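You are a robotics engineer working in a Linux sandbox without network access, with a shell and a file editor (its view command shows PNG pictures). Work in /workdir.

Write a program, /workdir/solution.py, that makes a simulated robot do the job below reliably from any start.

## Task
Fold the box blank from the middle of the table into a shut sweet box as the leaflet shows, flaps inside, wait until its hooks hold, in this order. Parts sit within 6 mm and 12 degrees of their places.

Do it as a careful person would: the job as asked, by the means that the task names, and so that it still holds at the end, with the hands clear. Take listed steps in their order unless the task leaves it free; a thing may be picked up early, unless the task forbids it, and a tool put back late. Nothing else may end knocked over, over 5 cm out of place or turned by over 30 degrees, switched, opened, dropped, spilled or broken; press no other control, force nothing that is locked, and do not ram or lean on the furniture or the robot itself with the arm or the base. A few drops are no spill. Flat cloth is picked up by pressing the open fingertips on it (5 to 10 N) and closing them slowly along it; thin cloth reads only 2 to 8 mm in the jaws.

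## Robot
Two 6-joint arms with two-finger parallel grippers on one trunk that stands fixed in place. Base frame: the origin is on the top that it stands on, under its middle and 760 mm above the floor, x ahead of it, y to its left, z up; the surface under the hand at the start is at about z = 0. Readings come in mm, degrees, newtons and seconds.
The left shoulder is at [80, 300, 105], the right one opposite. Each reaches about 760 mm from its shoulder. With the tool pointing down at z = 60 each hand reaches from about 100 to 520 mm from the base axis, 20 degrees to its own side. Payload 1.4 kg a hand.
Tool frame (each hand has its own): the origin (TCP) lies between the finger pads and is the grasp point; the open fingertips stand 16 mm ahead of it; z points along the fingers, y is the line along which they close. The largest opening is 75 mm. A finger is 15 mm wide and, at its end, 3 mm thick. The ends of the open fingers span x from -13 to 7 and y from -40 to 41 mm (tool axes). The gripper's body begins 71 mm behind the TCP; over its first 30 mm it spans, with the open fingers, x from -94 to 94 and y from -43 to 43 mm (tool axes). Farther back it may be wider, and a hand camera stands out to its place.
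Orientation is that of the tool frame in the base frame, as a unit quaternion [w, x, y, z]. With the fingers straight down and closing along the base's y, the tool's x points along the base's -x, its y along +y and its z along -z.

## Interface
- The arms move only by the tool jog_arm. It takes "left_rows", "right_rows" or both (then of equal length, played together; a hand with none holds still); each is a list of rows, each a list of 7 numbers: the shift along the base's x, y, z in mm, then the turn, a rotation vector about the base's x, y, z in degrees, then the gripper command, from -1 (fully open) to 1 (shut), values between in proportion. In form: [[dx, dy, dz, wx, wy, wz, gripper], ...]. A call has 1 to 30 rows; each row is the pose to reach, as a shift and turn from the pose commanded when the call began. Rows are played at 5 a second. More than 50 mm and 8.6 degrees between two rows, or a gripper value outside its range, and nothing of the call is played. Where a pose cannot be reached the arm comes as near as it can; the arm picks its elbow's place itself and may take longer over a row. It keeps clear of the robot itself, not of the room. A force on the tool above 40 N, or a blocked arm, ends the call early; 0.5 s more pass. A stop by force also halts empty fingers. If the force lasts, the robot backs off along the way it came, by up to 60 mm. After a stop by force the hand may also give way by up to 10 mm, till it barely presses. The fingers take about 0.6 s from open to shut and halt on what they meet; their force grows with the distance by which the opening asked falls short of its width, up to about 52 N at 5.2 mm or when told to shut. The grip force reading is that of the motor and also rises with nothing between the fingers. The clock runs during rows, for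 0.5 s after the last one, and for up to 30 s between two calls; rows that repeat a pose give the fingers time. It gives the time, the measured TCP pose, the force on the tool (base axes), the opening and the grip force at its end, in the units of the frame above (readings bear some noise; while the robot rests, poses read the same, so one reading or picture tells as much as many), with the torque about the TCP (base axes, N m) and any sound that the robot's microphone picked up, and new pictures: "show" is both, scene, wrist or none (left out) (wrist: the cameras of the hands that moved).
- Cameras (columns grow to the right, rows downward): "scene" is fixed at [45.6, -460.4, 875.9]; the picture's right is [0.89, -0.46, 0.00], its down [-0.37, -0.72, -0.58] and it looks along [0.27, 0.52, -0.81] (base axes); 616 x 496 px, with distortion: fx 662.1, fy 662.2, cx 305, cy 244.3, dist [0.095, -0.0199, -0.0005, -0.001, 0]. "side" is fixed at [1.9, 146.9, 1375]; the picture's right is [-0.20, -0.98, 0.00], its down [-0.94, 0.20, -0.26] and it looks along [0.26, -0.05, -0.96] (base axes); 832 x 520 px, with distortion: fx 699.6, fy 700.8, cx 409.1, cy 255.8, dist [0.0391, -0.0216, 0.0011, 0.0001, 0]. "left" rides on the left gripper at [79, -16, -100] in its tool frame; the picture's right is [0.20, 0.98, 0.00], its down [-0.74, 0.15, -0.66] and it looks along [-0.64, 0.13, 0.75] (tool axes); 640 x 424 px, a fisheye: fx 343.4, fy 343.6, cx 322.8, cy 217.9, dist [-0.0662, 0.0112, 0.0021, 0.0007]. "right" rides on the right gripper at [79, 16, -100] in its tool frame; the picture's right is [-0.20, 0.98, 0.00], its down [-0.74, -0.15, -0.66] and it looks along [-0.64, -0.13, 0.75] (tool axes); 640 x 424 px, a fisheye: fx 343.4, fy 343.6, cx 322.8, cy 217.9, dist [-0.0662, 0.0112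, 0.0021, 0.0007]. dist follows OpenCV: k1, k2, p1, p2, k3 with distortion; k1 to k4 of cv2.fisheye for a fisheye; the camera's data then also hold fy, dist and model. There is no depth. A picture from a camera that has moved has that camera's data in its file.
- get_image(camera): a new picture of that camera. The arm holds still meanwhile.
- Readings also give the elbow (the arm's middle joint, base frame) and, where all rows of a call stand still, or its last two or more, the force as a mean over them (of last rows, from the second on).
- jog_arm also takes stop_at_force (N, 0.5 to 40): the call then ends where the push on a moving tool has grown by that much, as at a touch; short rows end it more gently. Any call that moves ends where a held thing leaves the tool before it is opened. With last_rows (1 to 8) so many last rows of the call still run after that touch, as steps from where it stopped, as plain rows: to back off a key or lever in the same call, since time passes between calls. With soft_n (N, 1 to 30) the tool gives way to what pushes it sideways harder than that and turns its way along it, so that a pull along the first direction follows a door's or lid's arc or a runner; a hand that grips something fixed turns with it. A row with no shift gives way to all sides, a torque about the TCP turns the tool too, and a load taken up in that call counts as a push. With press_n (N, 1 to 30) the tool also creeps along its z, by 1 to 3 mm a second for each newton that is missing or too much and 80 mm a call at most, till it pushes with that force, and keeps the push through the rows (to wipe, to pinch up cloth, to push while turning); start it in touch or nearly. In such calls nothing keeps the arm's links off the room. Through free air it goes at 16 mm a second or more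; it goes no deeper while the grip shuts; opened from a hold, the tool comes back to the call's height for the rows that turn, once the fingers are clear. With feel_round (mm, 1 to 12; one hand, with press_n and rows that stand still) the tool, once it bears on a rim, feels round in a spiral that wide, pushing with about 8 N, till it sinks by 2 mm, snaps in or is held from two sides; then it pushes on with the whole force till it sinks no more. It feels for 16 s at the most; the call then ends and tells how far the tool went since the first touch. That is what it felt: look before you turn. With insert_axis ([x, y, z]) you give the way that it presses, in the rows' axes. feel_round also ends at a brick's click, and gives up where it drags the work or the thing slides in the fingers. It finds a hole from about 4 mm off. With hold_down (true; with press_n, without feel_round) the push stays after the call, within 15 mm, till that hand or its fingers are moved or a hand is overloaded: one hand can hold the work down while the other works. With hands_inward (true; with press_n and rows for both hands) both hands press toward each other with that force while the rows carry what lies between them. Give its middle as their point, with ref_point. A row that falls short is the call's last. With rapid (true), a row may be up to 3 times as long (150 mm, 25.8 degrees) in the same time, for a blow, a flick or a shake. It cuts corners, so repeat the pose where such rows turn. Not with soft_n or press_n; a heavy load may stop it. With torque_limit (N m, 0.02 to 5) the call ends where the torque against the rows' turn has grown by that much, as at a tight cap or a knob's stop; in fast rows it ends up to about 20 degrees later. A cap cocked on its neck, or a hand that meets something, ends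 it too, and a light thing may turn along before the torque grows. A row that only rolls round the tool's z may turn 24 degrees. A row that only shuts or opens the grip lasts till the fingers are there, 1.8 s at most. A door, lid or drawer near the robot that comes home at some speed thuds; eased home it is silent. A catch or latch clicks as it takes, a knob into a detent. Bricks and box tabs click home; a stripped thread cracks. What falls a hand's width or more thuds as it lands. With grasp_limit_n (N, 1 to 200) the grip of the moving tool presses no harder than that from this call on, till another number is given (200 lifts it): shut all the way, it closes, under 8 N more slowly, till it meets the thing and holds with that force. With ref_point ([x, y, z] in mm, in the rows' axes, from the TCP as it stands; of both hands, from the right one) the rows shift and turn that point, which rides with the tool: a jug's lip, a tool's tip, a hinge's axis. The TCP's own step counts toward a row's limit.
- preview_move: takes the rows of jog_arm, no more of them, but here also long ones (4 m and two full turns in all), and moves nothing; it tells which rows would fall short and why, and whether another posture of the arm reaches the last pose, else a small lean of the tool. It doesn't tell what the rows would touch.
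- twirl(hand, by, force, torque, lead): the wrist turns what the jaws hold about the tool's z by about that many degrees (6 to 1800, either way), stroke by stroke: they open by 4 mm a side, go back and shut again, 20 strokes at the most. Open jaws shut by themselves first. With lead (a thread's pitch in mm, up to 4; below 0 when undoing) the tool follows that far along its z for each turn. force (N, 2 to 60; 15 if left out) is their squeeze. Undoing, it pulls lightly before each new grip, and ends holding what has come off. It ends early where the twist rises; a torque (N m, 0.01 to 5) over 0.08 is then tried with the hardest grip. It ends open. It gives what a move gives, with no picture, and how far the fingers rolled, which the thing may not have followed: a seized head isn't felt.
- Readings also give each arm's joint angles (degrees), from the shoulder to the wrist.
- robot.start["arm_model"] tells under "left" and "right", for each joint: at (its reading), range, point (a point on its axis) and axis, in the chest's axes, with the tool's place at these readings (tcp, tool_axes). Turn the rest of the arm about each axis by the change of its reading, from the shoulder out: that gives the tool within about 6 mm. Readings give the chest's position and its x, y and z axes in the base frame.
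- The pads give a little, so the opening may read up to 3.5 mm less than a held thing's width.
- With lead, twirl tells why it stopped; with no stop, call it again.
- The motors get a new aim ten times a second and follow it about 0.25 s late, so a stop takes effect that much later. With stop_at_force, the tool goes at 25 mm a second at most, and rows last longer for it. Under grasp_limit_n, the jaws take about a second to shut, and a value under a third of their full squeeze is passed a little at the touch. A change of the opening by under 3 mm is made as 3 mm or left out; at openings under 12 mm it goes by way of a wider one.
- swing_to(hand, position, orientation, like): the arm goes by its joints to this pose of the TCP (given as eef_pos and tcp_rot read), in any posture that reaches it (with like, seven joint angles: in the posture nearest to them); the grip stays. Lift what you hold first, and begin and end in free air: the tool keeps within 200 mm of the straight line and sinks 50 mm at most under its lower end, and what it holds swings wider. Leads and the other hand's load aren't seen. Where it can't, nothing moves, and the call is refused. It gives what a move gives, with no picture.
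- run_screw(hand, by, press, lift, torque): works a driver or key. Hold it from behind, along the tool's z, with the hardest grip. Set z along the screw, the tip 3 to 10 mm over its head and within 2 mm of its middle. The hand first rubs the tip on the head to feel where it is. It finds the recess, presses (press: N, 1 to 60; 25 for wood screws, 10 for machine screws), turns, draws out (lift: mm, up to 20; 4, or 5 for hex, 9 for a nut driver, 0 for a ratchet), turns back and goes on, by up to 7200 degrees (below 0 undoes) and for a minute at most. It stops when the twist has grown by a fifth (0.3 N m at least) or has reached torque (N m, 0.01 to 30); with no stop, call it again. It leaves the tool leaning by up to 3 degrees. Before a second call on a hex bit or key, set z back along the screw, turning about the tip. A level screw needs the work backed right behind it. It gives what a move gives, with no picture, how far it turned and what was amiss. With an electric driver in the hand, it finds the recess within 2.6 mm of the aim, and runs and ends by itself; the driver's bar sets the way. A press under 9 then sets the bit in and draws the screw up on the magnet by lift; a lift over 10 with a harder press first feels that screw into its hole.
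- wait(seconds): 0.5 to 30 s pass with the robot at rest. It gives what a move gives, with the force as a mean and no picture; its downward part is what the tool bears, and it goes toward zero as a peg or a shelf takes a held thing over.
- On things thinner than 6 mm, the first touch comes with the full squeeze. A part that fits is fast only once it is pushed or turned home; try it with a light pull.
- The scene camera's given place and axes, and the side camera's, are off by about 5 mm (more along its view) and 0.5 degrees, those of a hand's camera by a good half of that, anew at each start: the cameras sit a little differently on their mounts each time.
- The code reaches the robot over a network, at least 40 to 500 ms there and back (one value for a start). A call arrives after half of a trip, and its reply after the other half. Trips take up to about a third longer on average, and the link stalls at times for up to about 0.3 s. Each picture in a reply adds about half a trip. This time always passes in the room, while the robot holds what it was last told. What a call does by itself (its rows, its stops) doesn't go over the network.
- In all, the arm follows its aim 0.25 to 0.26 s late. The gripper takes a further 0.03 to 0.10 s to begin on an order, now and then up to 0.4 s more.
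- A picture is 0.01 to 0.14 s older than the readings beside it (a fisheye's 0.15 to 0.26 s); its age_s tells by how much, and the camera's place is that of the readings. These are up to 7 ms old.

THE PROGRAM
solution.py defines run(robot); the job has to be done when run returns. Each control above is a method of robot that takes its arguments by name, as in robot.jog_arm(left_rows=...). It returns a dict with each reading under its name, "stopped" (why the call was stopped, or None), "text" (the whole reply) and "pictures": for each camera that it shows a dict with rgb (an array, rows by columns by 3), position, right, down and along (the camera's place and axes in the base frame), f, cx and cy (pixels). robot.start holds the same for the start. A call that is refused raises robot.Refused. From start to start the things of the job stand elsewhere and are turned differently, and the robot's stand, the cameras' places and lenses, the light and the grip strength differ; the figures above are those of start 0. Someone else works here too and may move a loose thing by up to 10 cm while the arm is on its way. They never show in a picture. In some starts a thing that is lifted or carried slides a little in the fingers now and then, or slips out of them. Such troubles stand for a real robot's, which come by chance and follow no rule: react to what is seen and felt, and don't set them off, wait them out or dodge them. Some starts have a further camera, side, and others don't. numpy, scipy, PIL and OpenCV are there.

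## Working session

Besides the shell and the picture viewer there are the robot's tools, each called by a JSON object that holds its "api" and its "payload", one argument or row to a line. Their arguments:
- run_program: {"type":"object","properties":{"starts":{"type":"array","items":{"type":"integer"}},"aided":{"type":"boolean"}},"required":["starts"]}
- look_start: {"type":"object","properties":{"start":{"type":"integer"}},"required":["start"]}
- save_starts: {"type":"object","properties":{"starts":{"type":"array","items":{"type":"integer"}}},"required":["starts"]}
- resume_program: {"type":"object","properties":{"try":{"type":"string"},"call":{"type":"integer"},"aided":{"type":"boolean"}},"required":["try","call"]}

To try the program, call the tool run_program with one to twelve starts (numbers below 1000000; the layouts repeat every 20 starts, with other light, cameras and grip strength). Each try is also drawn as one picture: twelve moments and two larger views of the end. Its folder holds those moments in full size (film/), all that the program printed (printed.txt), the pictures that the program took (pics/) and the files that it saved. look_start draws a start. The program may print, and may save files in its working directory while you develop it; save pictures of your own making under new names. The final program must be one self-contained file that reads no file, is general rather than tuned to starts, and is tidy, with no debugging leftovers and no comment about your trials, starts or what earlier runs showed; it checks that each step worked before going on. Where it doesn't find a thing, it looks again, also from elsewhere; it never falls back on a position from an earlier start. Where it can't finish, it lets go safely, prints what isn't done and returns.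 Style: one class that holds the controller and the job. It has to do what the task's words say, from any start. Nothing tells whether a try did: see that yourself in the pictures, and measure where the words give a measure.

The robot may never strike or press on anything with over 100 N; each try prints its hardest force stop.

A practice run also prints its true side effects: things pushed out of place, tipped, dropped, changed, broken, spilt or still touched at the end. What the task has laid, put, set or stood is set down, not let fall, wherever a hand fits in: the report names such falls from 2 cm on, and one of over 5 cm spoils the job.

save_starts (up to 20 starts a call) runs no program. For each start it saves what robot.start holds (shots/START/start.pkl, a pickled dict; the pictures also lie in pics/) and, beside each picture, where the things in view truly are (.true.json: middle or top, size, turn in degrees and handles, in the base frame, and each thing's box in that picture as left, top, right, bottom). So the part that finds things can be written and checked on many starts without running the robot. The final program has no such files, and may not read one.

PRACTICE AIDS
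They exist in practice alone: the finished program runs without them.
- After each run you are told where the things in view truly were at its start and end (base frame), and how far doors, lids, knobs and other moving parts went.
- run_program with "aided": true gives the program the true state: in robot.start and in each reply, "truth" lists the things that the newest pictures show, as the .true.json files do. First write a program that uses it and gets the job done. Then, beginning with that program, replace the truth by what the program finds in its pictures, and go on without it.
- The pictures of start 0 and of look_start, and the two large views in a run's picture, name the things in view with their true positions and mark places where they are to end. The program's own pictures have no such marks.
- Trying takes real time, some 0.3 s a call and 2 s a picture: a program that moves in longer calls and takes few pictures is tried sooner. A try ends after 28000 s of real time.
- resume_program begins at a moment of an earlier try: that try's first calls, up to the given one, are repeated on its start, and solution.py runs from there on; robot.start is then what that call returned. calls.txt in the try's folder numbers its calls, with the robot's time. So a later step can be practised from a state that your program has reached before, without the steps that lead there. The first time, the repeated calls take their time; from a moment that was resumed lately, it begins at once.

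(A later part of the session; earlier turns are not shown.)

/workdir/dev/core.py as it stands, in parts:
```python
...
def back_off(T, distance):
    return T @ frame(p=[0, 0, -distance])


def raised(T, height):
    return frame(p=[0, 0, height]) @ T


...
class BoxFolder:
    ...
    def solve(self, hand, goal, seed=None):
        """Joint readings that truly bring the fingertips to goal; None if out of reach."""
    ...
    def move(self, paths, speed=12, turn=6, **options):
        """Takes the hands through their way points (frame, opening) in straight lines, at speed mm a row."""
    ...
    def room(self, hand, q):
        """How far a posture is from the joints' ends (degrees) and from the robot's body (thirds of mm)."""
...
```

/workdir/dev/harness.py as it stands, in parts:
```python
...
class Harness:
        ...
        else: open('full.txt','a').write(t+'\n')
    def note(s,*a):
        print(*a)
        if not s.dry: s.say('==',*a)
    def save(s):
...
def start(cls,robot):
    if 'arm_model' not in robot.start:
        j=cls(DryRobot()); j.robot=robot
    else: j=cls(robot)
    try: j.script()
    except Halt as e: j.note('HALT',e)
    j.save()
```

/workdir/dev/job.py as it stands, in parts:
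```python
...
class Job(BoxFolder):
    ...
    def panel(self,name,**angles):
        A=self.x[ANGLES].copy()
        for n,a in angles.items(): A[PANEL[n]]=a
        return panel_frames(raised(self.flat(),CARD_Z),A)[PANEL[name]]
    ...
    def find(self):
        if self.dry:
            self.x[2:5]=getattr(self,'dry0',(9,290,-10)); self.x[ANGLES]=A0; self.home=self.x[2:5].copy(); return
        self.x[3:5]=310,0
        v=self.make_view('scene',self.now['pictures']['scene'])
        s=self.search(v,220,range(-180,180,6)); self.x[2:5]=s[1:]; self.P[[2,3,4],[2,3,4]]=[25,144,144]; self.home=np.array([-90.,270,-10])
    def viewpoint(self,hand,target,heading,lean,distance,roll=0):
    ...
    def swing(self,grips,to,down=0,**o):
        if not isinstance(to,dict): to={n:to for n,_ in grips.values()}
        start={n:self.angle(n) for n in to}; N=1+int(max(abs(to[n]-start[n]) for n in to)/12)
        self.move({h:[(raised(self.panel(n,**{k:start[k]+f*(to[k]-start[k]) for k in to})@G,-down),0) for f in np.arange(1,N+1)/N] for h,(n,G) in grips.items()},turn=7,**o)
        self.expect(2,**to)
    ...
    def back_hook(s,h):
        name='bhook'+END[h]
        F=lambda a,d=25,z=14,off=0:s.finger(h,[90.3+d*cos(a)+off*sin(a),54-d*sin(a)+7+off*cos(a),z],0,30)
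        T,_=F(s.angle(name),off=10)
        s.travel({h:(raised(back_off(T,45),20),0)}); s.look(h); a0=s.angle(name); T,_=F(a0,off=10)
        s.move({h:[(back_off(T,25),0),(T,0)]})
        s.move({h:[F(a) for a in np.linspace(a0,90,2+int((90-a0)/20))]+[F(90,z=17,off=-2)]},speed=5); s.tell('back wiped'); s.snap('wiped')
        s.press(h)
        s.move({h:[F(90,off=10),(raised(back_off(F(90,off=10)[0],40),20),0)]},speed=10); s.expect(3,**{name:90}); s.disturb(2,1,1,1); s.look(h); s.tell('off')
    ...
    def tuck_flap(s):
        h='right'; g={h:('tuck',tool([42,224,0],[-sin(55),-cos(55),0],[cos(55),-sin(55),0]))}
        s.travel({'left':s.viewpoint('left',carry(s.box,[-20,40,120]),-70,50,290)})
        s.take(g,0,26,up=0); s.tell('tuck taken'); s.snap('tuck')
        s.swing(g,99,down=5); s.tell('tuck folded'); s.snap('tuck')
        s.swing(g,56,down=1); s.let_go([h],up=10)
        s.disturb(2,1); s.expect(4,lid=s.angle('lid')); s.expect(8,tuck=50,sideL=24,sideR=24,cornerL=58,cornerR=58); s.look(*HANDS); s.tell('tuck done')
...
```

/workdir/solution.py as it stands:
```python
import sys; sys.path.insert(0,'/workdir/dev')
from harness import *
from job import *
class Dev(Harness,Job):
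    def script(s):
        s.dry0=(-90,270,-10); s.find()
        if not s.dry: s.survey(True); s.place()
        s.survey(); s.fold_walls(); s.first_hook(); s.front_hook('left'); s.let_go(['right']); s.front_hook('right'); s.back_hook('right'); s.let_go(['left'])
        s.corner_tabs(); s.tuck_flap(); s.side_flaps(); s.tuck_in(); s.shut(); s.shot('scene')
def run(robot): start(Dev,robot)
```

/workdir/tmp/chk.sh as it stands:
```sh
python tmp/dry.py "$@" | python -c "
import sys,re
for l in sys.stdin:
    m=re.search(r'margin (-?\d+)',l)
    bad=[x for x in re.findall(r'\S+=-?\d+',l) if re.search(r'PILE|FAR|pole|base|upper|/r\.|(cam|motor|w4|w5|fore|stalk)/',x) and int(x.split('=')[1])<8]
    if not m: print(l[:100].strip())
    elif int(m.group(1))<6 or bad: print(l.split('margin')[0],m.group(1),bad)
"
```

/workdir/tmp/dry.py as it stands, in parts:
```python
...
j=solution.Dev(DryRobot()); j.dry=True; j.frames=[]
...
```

```bash
cd /workdir; python - <<'E'
s=open('dev/harness.py').read()
s=s.replace("""    def note(s,*a):
        print(*a)
""","""    def note(s,*a):
        if s.dry or getattr(s,'loud',False): print(*a)
""").replace("except Halt as e: j.note('HALT',e)","except Halt as e: j.note('HALT',e); print('HALT',e)")
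open('dev/harness.py','w').write(s)
s=open('dev/job.py').read()
s=s.replace("np.array([-90.,270,-10])","np.array([-90.,270,-15])")
s=s.replace("s.swing(g,99,down=5)","s.swing(g,next(a for a in range(104,80,-2) if s.room(h,s.solve(h,raised(s.panel('tuck',tuck=a)@g[h][1],-5)))>2),down=5)")
s=s.replace("s.move({h:[(back_off(T,25),0),(T,0)]})","s.move({h:[(back_off(T,18),0),(T,0)]})")
open('dev/job.py','w').write(s)
E
sed -i 's/s.dry0=(-90,270,-10)/s.dry0=(-90,270,-15)/' solution.py; bash tmp/chk.sh
```

```text
  take:38 r rows 7  47 ['r.w5/FAR=3']
  take:39 r rows 2  50 ['r.w5/FAR=3']
  pin:114 l rows 1  44 ['r.w5/FAR=3']
  pin:114 l rows 9  46 ['r.w5/FAR=3']
  back_hook:151 l rows 6  28 ['l.rack/PILE=-4']
  back_hook:154 l rows 8  28 ['l.rack/PILE=6']
  front_hook:139 l rows 7  31 ['l.cam/PILE=4']
  off:145 l rows 8  27 ['l.cam/PILE=3']
  let_go:55 r rows 8  30 ['l.cam/PILE=3']
  front_hook:133 r rows 4  15 ['l.cam/PILE=3']
  swing:44 r rows 10  2 []
  swing:44 r rows 8  5 []
  tuck_in:192 l rows 11  3 []
  tuck_in:199 rl rows 6  3 []
time 256.8000000000003
['0:look', '1:look', '2:look', '3:look', '4:look', '5:look', '6:wiped', '7:look', '8:look', '9:look'
```

{"api": "run_program", "payload": {
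  "starts": [1,4,12,7],
  "aided": true
}}

```text
start 1: the program ran to its end; ended at 234 s after 139 calls; force stops 0; side effects: blank ear a is still touched; blank ear b is still touched; picture: runs/034_start1/film.png
truly, at the start (base frame, mm): box blank middle [290.0, -60.0, 1.0], turned -81.0 degrees; far front hook tab middle [426.0, 292.0, 26.0], turned to 20.0 degrees (shut 90.0, open 0.0); front wall middle [342.0, 358.0, 20.0], turned to 13.0 degrees (shut 90.0, open 0.0); far end wall middle [478.0, 346.0, 25.0], turned to 22.0 degrees (shut 90.0, open 0.0); near lid corner tab middle [343.0, 349.0, 3.0], turned to 0.0 degrees (shut 90.0, open 0.0); near lid corner tab middle [334.0, 345.0, 2.0], turned to 0.0 degrees (shut 90.0, open 0.0); near lid corner tab middle [337.0, 360.0, 4.0], turned to 0.0 degrees (shut 90.0, open 0.0); box blank middle [392.0, 418.0, 16.0], turned -130.0 degrees; near lid corner tab middle [300.0, 342.0, 1.0], turned to 0.0 degrees (shut 90.0, open 0.0); far lid corner tab middle [359.0, 174.0, 14.0], turned to 16.0 degrees (shut 90.0, open 0.0); front wall middle [322.0, 412.0, 14.0], turned to -0.0 degrees (shut 90.0, open 0.0); far back hook tab middle [523.0, 408.0, 23.0], turned to 22.0 degrees (shut 90.0, open 0.0); mobile phone middle [311.0, -428.0, 5.0], turned -93.0 degrees; near lid side flap middle [603.0, -311.0, 139.0], turned to 88.7 degrees (shut 90.0, open 0.0); box blank middle [377.0, 469.0, 15.0], turned -134.0 degrees; far lid side flap middle [558.0, -161.0, 137.0], turned to 88.7 degrees (shut 90.0, open 0.0)
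truly, at the end (base frame, mm): box blank middle [286.0, -23.0, 1.0], turned -177.0 degrees; near lid corner tab middle [318.0, 61.0, 165.0], turned to 103.3 degrees (shut 90.0, open 0.0); far lid corner tab middle [326.0, -105.0, 166.0], turned to 92.5 degrees (shut 90.0, open 0.0); near lid side flap middle [329.0, 83.0, 105.0], turned to 27.0 degrees (shut 90.0, open 0.0); far lid side flap middle [341.0, -123.0, 106.0], turned to 22.4 degrees (shut 90.0, open 0.0); tuck flap middle [339.0, -19.0, 171.0], turned to 26.9 degrees (shut 90.0, open 0.0); lid middle [342.0, -19.0, 104.0], turned to -3.2 degrees (shut 90.0, open 0.0); far end wall middle [291.0, -112.0, 26.0], turned to 89.7 degrees (shut 90.0, open 0.0); far back hook tab middle [327.0, -112.0, 25.0], turned to 88.7 degrees (shut 90.0, open 0.0); near end wall middle [281.0, 66.0, 25.0], turned to 89.7 degrees (shut 90.0, open 0.0); near back hook tab middle [317.0, 70.0, 23.0], turned to 88.8 degrees (shut 90.0, open 0.0); far front hook tab middle [254.0, -116.0, 25.0], turned to 88.9 degrees (shut 90.0, open 0.0); near front hook tab middle [244.0, 66.0, 24.0], turned to 88.8 degrees (shut 90.0, open 0.0); back wall middle [340.0, -20.0, 26.0], turned to 90.0 degrees (shut 90.0, open 0.0); front wall middle [232.0, -26.0, 26.0], turned to 89.5 degrees (shut 90.0, open 0.0); far lid side flap middle [558.0, -161.0, 137.0], turned to 88.7 degrees (shut 90.0, open 0.0)
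truly, parts that move: far front hook tab turns from 90 (shut) to 0 (open) degrees: 20 at the start, 0.9 to 90.5 on the way, 88.9 at the end; front wall turns from 90 (shut) to 0 (open) degrees: 13 at the start, 13 to 13 on the way, 13 at the end; far end wall turns from 90 (shut) to 0 (open) degrees: 22 at the start, 22 to 90.7 on the way, 89.7 at the end; near lid corner tab turns from 90 (shut) to 0 (open) degrees: 0 at the start, 0 to 0 on the way, 0 at the end; near lid corner tab turns from 90 (shut) to 0 (open) degrees: 0 at the start, 0 to 0 on the way, 0 at the end; near lid corner tab turns from 90 (shut) to 0 (open) degrees: 0 at the start, 0 to 0 on the way, 0 at the end; near lid corner tab turns from 90 (shut) to 0 (open) degrees: 0 at the start, 0 to 0 on the way, 0 at the end; far lid corner tab turns from 90 (shut) to 0 (open) degrees: 16 at the start, 15.3 to 92.5 on the way, 92.5 at the end
HALT an arm fell short of its way

start 4: the program ran to its end; ended at 235 s after 139 calls; force stops 0; side effects: none; picture: runs/034_start4/film.png
truly, at the start (base frame, mm): box blank middle [290.0, -110.0, 1.0], turned -81.0 degrees; far front hook tab middle [426.0, 242.0, 26.0], turned to 20.0 degrees (shut 90.0, open 0.0); front wall middle [342.0, 308.0, 20.0], turned to 13.0 degrees (shut 90.0, open 0.0); far end wall middle [478.0, 296.0, 25.0], turned to 22.0 degrees (shut 90.0, open 0.0); box blank middle [392.0, 368.0, 16.0], turned -130.0 degrees; near lid corner tab middle [343.0, 299.0, 3.0], turned to 0.0 degrees (shut 90.0, open 0.0); near lid corner tab middle [334.0, 295.0, 2.0], turned to 0.0 degrees (shut 90.0, open 0.0); front wall middle [322.0, 362.0, 14.0], turned to -0.0 degrees (shut 90.0, open 0.0); near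 lid corner tab middle [300.0, 292.0, 1.0], turned to 0.0 degrees (shut 90.0, open 0.0); box blank middle [377.0, 419.0, 15.0], turned -134.0 degrees; far front hook tab middle [406.0, -159.0, 20.0], turned to 10.0 degrees (shut 90.0, open 0.0); far back hook tab middle [523.0, 358.0, 23.0], turned to 22.0 degrees (shut 90.0, open 0.0); back wall middle [443.0, 428.0, 17.0], turned to -0.7 degrees (shut 90.0, open 0.0); far lid side flap middle [558.0, -211.0, 137.0], turned to 88.7 degrees (shut 90.0, open 0.0); front wall middle [283.0, 381.0, 12.0], turned to -0.1 degrees (shut 90.0, open 0.0); near front hook tab middle [264.0, 378.0, 30.0], turned to 36.0 degrees (shut 90.0, open 0.0)
truly, at the end (base frame, mm): box blank middle [247.0, 52.0, 1.0], turned 160.0 degrees; far back hook tab middle [282.0, -75.0, 3.0], turned to 6.6 degrees (shut 90.0, open 0.0); near end wall middle [283.0, 151.0, 19.0], turned to 49.5 degrees (shut 90.0, open 0.0); near back hook tab middle [354.0, 121.0, 14.0], turned to 52.0 degrees (shut 90.0, open 0.0); back wall middle [321.0, 25.0, 1.0], turned to -0.0 degrees (shut 90.0, open 0.0); far lid side flap middle [359.0, -99.0, 8.0], turned to 23.4 degrees (shut 90.0, open 0.0); far end wall middle [209.0, -51.0, 14.0], turned to 32.2 degrees (shut 90.0, open 0.0); front wall middle [182.0, 76.0, 21.0], turned to 52.8 degrees (shut 90.0, open 0.0); near front hook tab middle [224.0, 175.0, 22.0], turned to 15.9 degrees (shut 90.0, open 0.0); far lid corner tab middle [420.0, -122.0, 14.0], turned to 15.5 degrees (shut 90.0, open 0.0); lid middle [394.0, -2.0, 1.0], turned to 0.2 degrees (shut 90.0, open 0.0); near lid side flap middle [431.0, 94.0, 9.0], turned to 28.6 degrees (shut 90.0, open 0.0); far front hook tab middle [146.0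, -26.0, 19.0], turned to 1.0 degrees (shut 90.0, open 0.0); tuck flap middle [456.0, -25.0, 8.0], turned to 29.1 degrees (shut 90.0, open 0.0); near lid corner tab middle [487.0, 70.0, 20.0], turned to 40.6 degrees (shut 90.0, open 0.0); far front hook tab middle [426.0, 242.0, 26.0], turned to 20.0 degrees (shut 90.0, open 0.0)
truly, parts that move: far front hook tab turns from 90 (shut) to 0 (open) degrees: 20 at the start, 20 to 20 on the way, 20 at the end; front wall turns from 90 (shut) to 0 (open) degrees: 13 at the start, 13 to 13 on the way, 13 at the end; far end wall turns from 90 (shut) to 0 (open) degrees: 22 at the start, 22 to 89.8 on the way, 32.2 at the end; near lid corner tab turns from 90 (shut) to 0 (open) degrees: 0 at the start, 0 to 0 on the way, 0 at the end; near lid corner tab turns from 90 (shut) to 0 (open) degrees: 0 at the start, 0 to 0 on the way, 0 at the end; front wall turns from 90 (shut) to 0 (open) degrees: -0 at the start, -0 to -0 on the way, -0 at the end; near lid corner tab turns from 90 (shut) to 0 (open) degrees: 0 at the start, 0 to 0 on the way, 0 at the end; far front hook tab turns from 90 (shut) to 0 (open) degrees: 10 at the start, 10 to 10 on the way, 10 at the end
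HALT an arm fell short of its way

start 12: the program ran to its end; ended at 301 s after 179 calls; force stops 0; side effects: none; picture: runs/034_start12/film.png
truly, at the start (base frame, mm): box blank middle [340.0, -60.0, 1.0], turned -81.0 degrees; front wall middle [392.0, 358.0, 20.0], turned to 13.0 degrees (shut 90.0, open 0.0); far front hook tab middle [405.0, 350.0, 12.0], turned to -0.0 degrees (shut 90.0, open 0.0); far front hook tab middle [476.0, 292.0, 26.0], turned to 20.0 degrees (shut 90.0, open 0.0); near lid corner tab middle [393.0, 349.0, 3.0], turned to 0.0 degrees (shut 90.0, open 0.0); near lid corner tab middle [384.0, 345.0, 2.0], turned to 0.0 degrees (shut 90.0, open 0.0); near lid corner tab middle [387.0, 360.0, 4.0], turned to 0.0 degrees (shut 90.0, open 0.0); near lid corner tab middle [350.0, 342.0, 1.0], turned to 0.0 degrees (shut 90.0, open 0.0); front wall middle [372.0, 412.0, 14.0], turned to -0.0 degrees (shut 90.0, open 0.0); far lid corner tab middle [409.0, 174.0, 14.0], turned to 16.0 degrees (shut 90.0, open 0.0); box blank middle [442.0, 418.0, 16.0], turned -130.0 degrees; far end wall middle [528.0, 346.0, 25.0], turned to 22.0 degrees (shut 90.0, open 0.0); near front hook tab middle [314.0, 428.0, 30.0], turned to 36.0 degrees (shut 90.0, open 0.0); mobile phone middle [361.0, -428.0, 5.0], turned -93.0 degrees; front wall middle [333.0, 431.0, 12.0], turned to -0.1 degrees (shut 90.0, open 0.0); tuck flap middle [321.0, 428.0, 2.0], turned to 0.0 degrees (shut 90.0, open 0.0)
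truly, at the end (base frame, mm): box blank middle [257.0, -53.0, 1.0], turned 174.0 degrees; near lid side flap middle [424.0, 34.0, 9.0], turned to 28.7 degrees (shut 90.0, open 0.0); near back hook tab middle [344.0, 42.0, 13.0], turned to 44.2 degrees (shut 90.0, open 0.0); front wall middle [187.0, -46.0, 19.0], turned to 46.8 degrees (shut 90.0, open 0.0); near lid corner tab middle [485.0, 25.0, 20.0], turned to 40.7 degrees (shut 90.0, open 0.0); lid middle [414.0, -68.0, 1.0], turned to 0.2 degrees (shut 90.0, open 0.0); back wall middle [336.0, -61.0, 1.0], turned to -0.0 degrees (shut 90.0, open 0.0); near front hook tab middle [202.0, 60.0, 21.0], turned to 16.6 degrees (shut 90.0, open 0.0); near end wall middle [268.0, 54.0, 16.0], turned to 40.3 degrees (shut 90.0, open 0.0); tuck flap middle [479.0, -75.0, 8.0], turned to 29.3 degrees (shut 90.0, open 0.0); far front hook tab middle [177.0, -154.0, 17.0], turned to -1.7 degrees (shut 90.0, open 0.0); far end wall middle [247.0, -162.0, 13.0], turned to 31.3 degrees (shut 90.0, open 0.0); far lid side flap middle [404.0, -170.0, 10.0], turned to 30.2 degrees (shut 90.0, open 0.0); far back hook tab middle [323.0, -168.0, 3.0], turned to 6.5 degrees (shut 90.0, open 0.0); far lid corner tab middle [469.0, -177.0, 14.0], turned to 15.5 degrees (shut 90.0, open 0.0); far lid side flap middle [608.0, -161.0, 137.0], turned to 88.7 degrees (shut 90.0, open 0.0)
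truly, parts that move: front wall turns from 90 (shut) to 0 (open) degrees: 13 at the start, 13 to 13 on the way, 13 at the end; far front hook tab turns from 90 (shut) to 0 (open) degrees: -0 at the start, -0 to -0 on the way, -0 at the end; far front hook tab turns from 90 (shut) to 0 (open) degrees: 20 at the start, 20 to 20 on the way, 20 at the end; near lid corner tab turns from 90 (shut) to 0 (open) degrees: 0 at the start, 0 to 0 on the way, 0 at the end; near lid corner tab turns from 90 (shut) to 0 (open) degrees: 0 at the start, 0 to 0 on the way, 0 at the end; near lid corner tab turns from 90 (shut) to 0 (open) degrees: 0 at the start, 0 to 0 on the way, 0 at the end; near lid corner tab turns from 90 (shut) to 0 (open) degrees: 0 at the start, 0 to 0 on the way, 0 at the end; front wall turns from 90 (shut) to 0 (open) degrees: -0 at the start, -0 to -0 on the way, -0 at the end

start 7: the program ran to its end; ended at 293 s after 167 calls; force stops 0; side effects: none; picture: runs/034_start7/film.png
truly, at the start (base frame, mm): box blank middle [290.0, -10.0, 1.0], turned -81.0 degrees; far front hook tab middle [426.0, 342.0, 26.0], turned to 20.0 degrees (shut 90.0, open 0.0); far lid corner tab middle [359.0, 224.0, 14.0], turned to 16.0 degrees (shut 90.0, open 0.0); far front hook tab middle [355.0, 400.0, 12.0], turned to -0.0 degrees (shut 90.0, open 0.0); far end wall middle [478.0, 396.0, 25.0], turned to 22.0 degrees (shut 90.0, open 0.0); front wall middle [342.0, 408.0, 20.0], turned to 13.0 degrees (shut 90.0, open 0.0); near lid corner tab middle [343.0, 399.0, 3.0], turned to 0.0 degrees (shut 90.0, open 0.0); mobile phone middle [311.0, -378.0, 5.0], turned -93.0 degrees; near lid corner tab middle [334.0, 395.0, 2.0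], turned to 0.0 degrees (shut 90.0, open 0.0); near lid corner tab middle [337.0, 410.0, 4.0], turned to 0.0 degrees (shut 90.0, open 0.0); far lid side flap middle [367.0, 161.0, 11.0], turned to 33.9 degrees (shut 90.0, open 0.0); near lid corner tab middle [300.0, 392.0, 1.0], turned to 0.0 degrees (shut 90.0, open 0.0); box blank middle [392.0, 468.0, 16.0], turned -130.0 degrees; tuck flap middle [256.0, 210.0, 9.0], turned to 34.0 degrees (shut 90.0, open 0.0); near lid side flap middle [603.0, -261.0, 139.0], turned to 88.7 degrees (shut 90.0, open 0.0); front wall middle [322.0, 462.0, 14.0], turned to -0.0 degrees (shut 90.0, open 0.0)
truly, at the end (base frame, mm): box blank middle [275.0, -21.0, 1.0], turned -175.0 degrees; far lid corner tab middle [242.0, -110.0, 105.0], turned to 88.0 degrees (shut 90.0, open 0.0); near lid corner tab middle [228.0, 62.0, 105.0], turned to 88.0 degrees (shut 90.0, open 0.0); near lid side flap middle [270.0, 67.0, 74.0], turned to 88.4 degrees (shut 90.0, open 0.0); far lid side flap middle [284.0, -108.0, 74.0], turned to 88.4 degrees (shut 90.0, open 0.0); near end wall middle [268.0, 68.0, 25.0], turned to 89.7 degrees (shut 90.0, open 0.0); far end wall middle [282.0, -110.0, 25.0], turned to 89.7 degrees (shut 90.0, open 0.0); near front hook tab middle [231.0, 67.0, 24.0], turned to 88.8 degrees (shut 90.0, open 0.0); far front hook tab middle [246.0, -114.0, 24.0], turned to 88.8 degrees (shut 90.0, open 0.0); near back hook tab middle [304.0, 73.0, 23.0], turned to 88.8 degrees (shut 90.0, open 0.0); far back hook tab middle [319.0, -108.0, 23.0], turned to 88.7 degrees (shut 90.0, open 0.0); tuck flap middle [237.0, -24.0, 123.0], turned to 43.1 degrees (shut 90.0, open 0.0); lid middle [290.0, -20.0, 87.0],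 turned to 46.7 degrees (shut 90.0, open 0.0); front wall middle [221.0, -25.0, 26.0], turned to 89.5 degrees (shut 90.0, open 0.0); back wall middle [329.0, -16.0, 26.0], turned to 90.1 degrees (shut 90.0, open 0.0); mobile phone middle [311.0, -378.0, 5.0], turned -93.0 degrees
truly, parts that move: far front hook tab turns from 90 (shut) to 0 (open) degrees: 20 at the start, 20 to 20 on the way, 20 at the end; far lid corner tab turns from 90 (shut) to 0 (open) degrees: 16 at the start, 15.2 to 117.1 on the way, 88 at the end; far front hook tab turns from 90 (shut) to 0 (open) degrees: -0 at the start, -0 to -0 on the way, -0 at the end; far end wall turns from 90 (shut) to 0 (open) degrees: 22 at the start, 22 to 90.9 on the way, 89.7 at the end; front wall turns from 90 (shut) to 0 (open) degrees: 13 at the start, 13 to 13 on the way, 13 at the end; near lid corner tab turns from 90 (shut) to 0 (open) degrees: 0 at the start, 0 to 0 on the way, 0 at the end; near lid corner tab turns from 90 (shut) to 0 (open) degrees: 0 at the start, 0 to 0 on the way, 0 at the end; near lid corner tab turns from 90 (shut) to 0 (open) degrees: 0 at the start, 0 to 0 on the way, 0 at the end
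HALT the left hand cannot reach [376.  11.  80.]
```

```bash
cd /workdir; ls; ls dev runs | tail -60
```

```text
dev
pics
runs
shots
solution.py
start0
tmp
dev:
__pycache__
core.py
ctl.py
geo.py
harness.py
job.py
job_v1.py
kin.py
model0.py
mont.py
track.py
viz.py

runs:
002_start0
003_start0
004_start0
005_start2
006_start0
007_start0
008_start0
008_start7
009_start0
010_start0
011_start0
012_start0
013_start0
014_start0
015_start0
016_start0
017_start0
018_start0
019_start0
020_start0
021_start0
022_start0
023_start0
024_start0
025_start0
026_start0
027_start0
028_start0
029_start0
030_start0
031_start0
032_start0
033_start0
034_start1
034_start12
034_start4
034_start7
```

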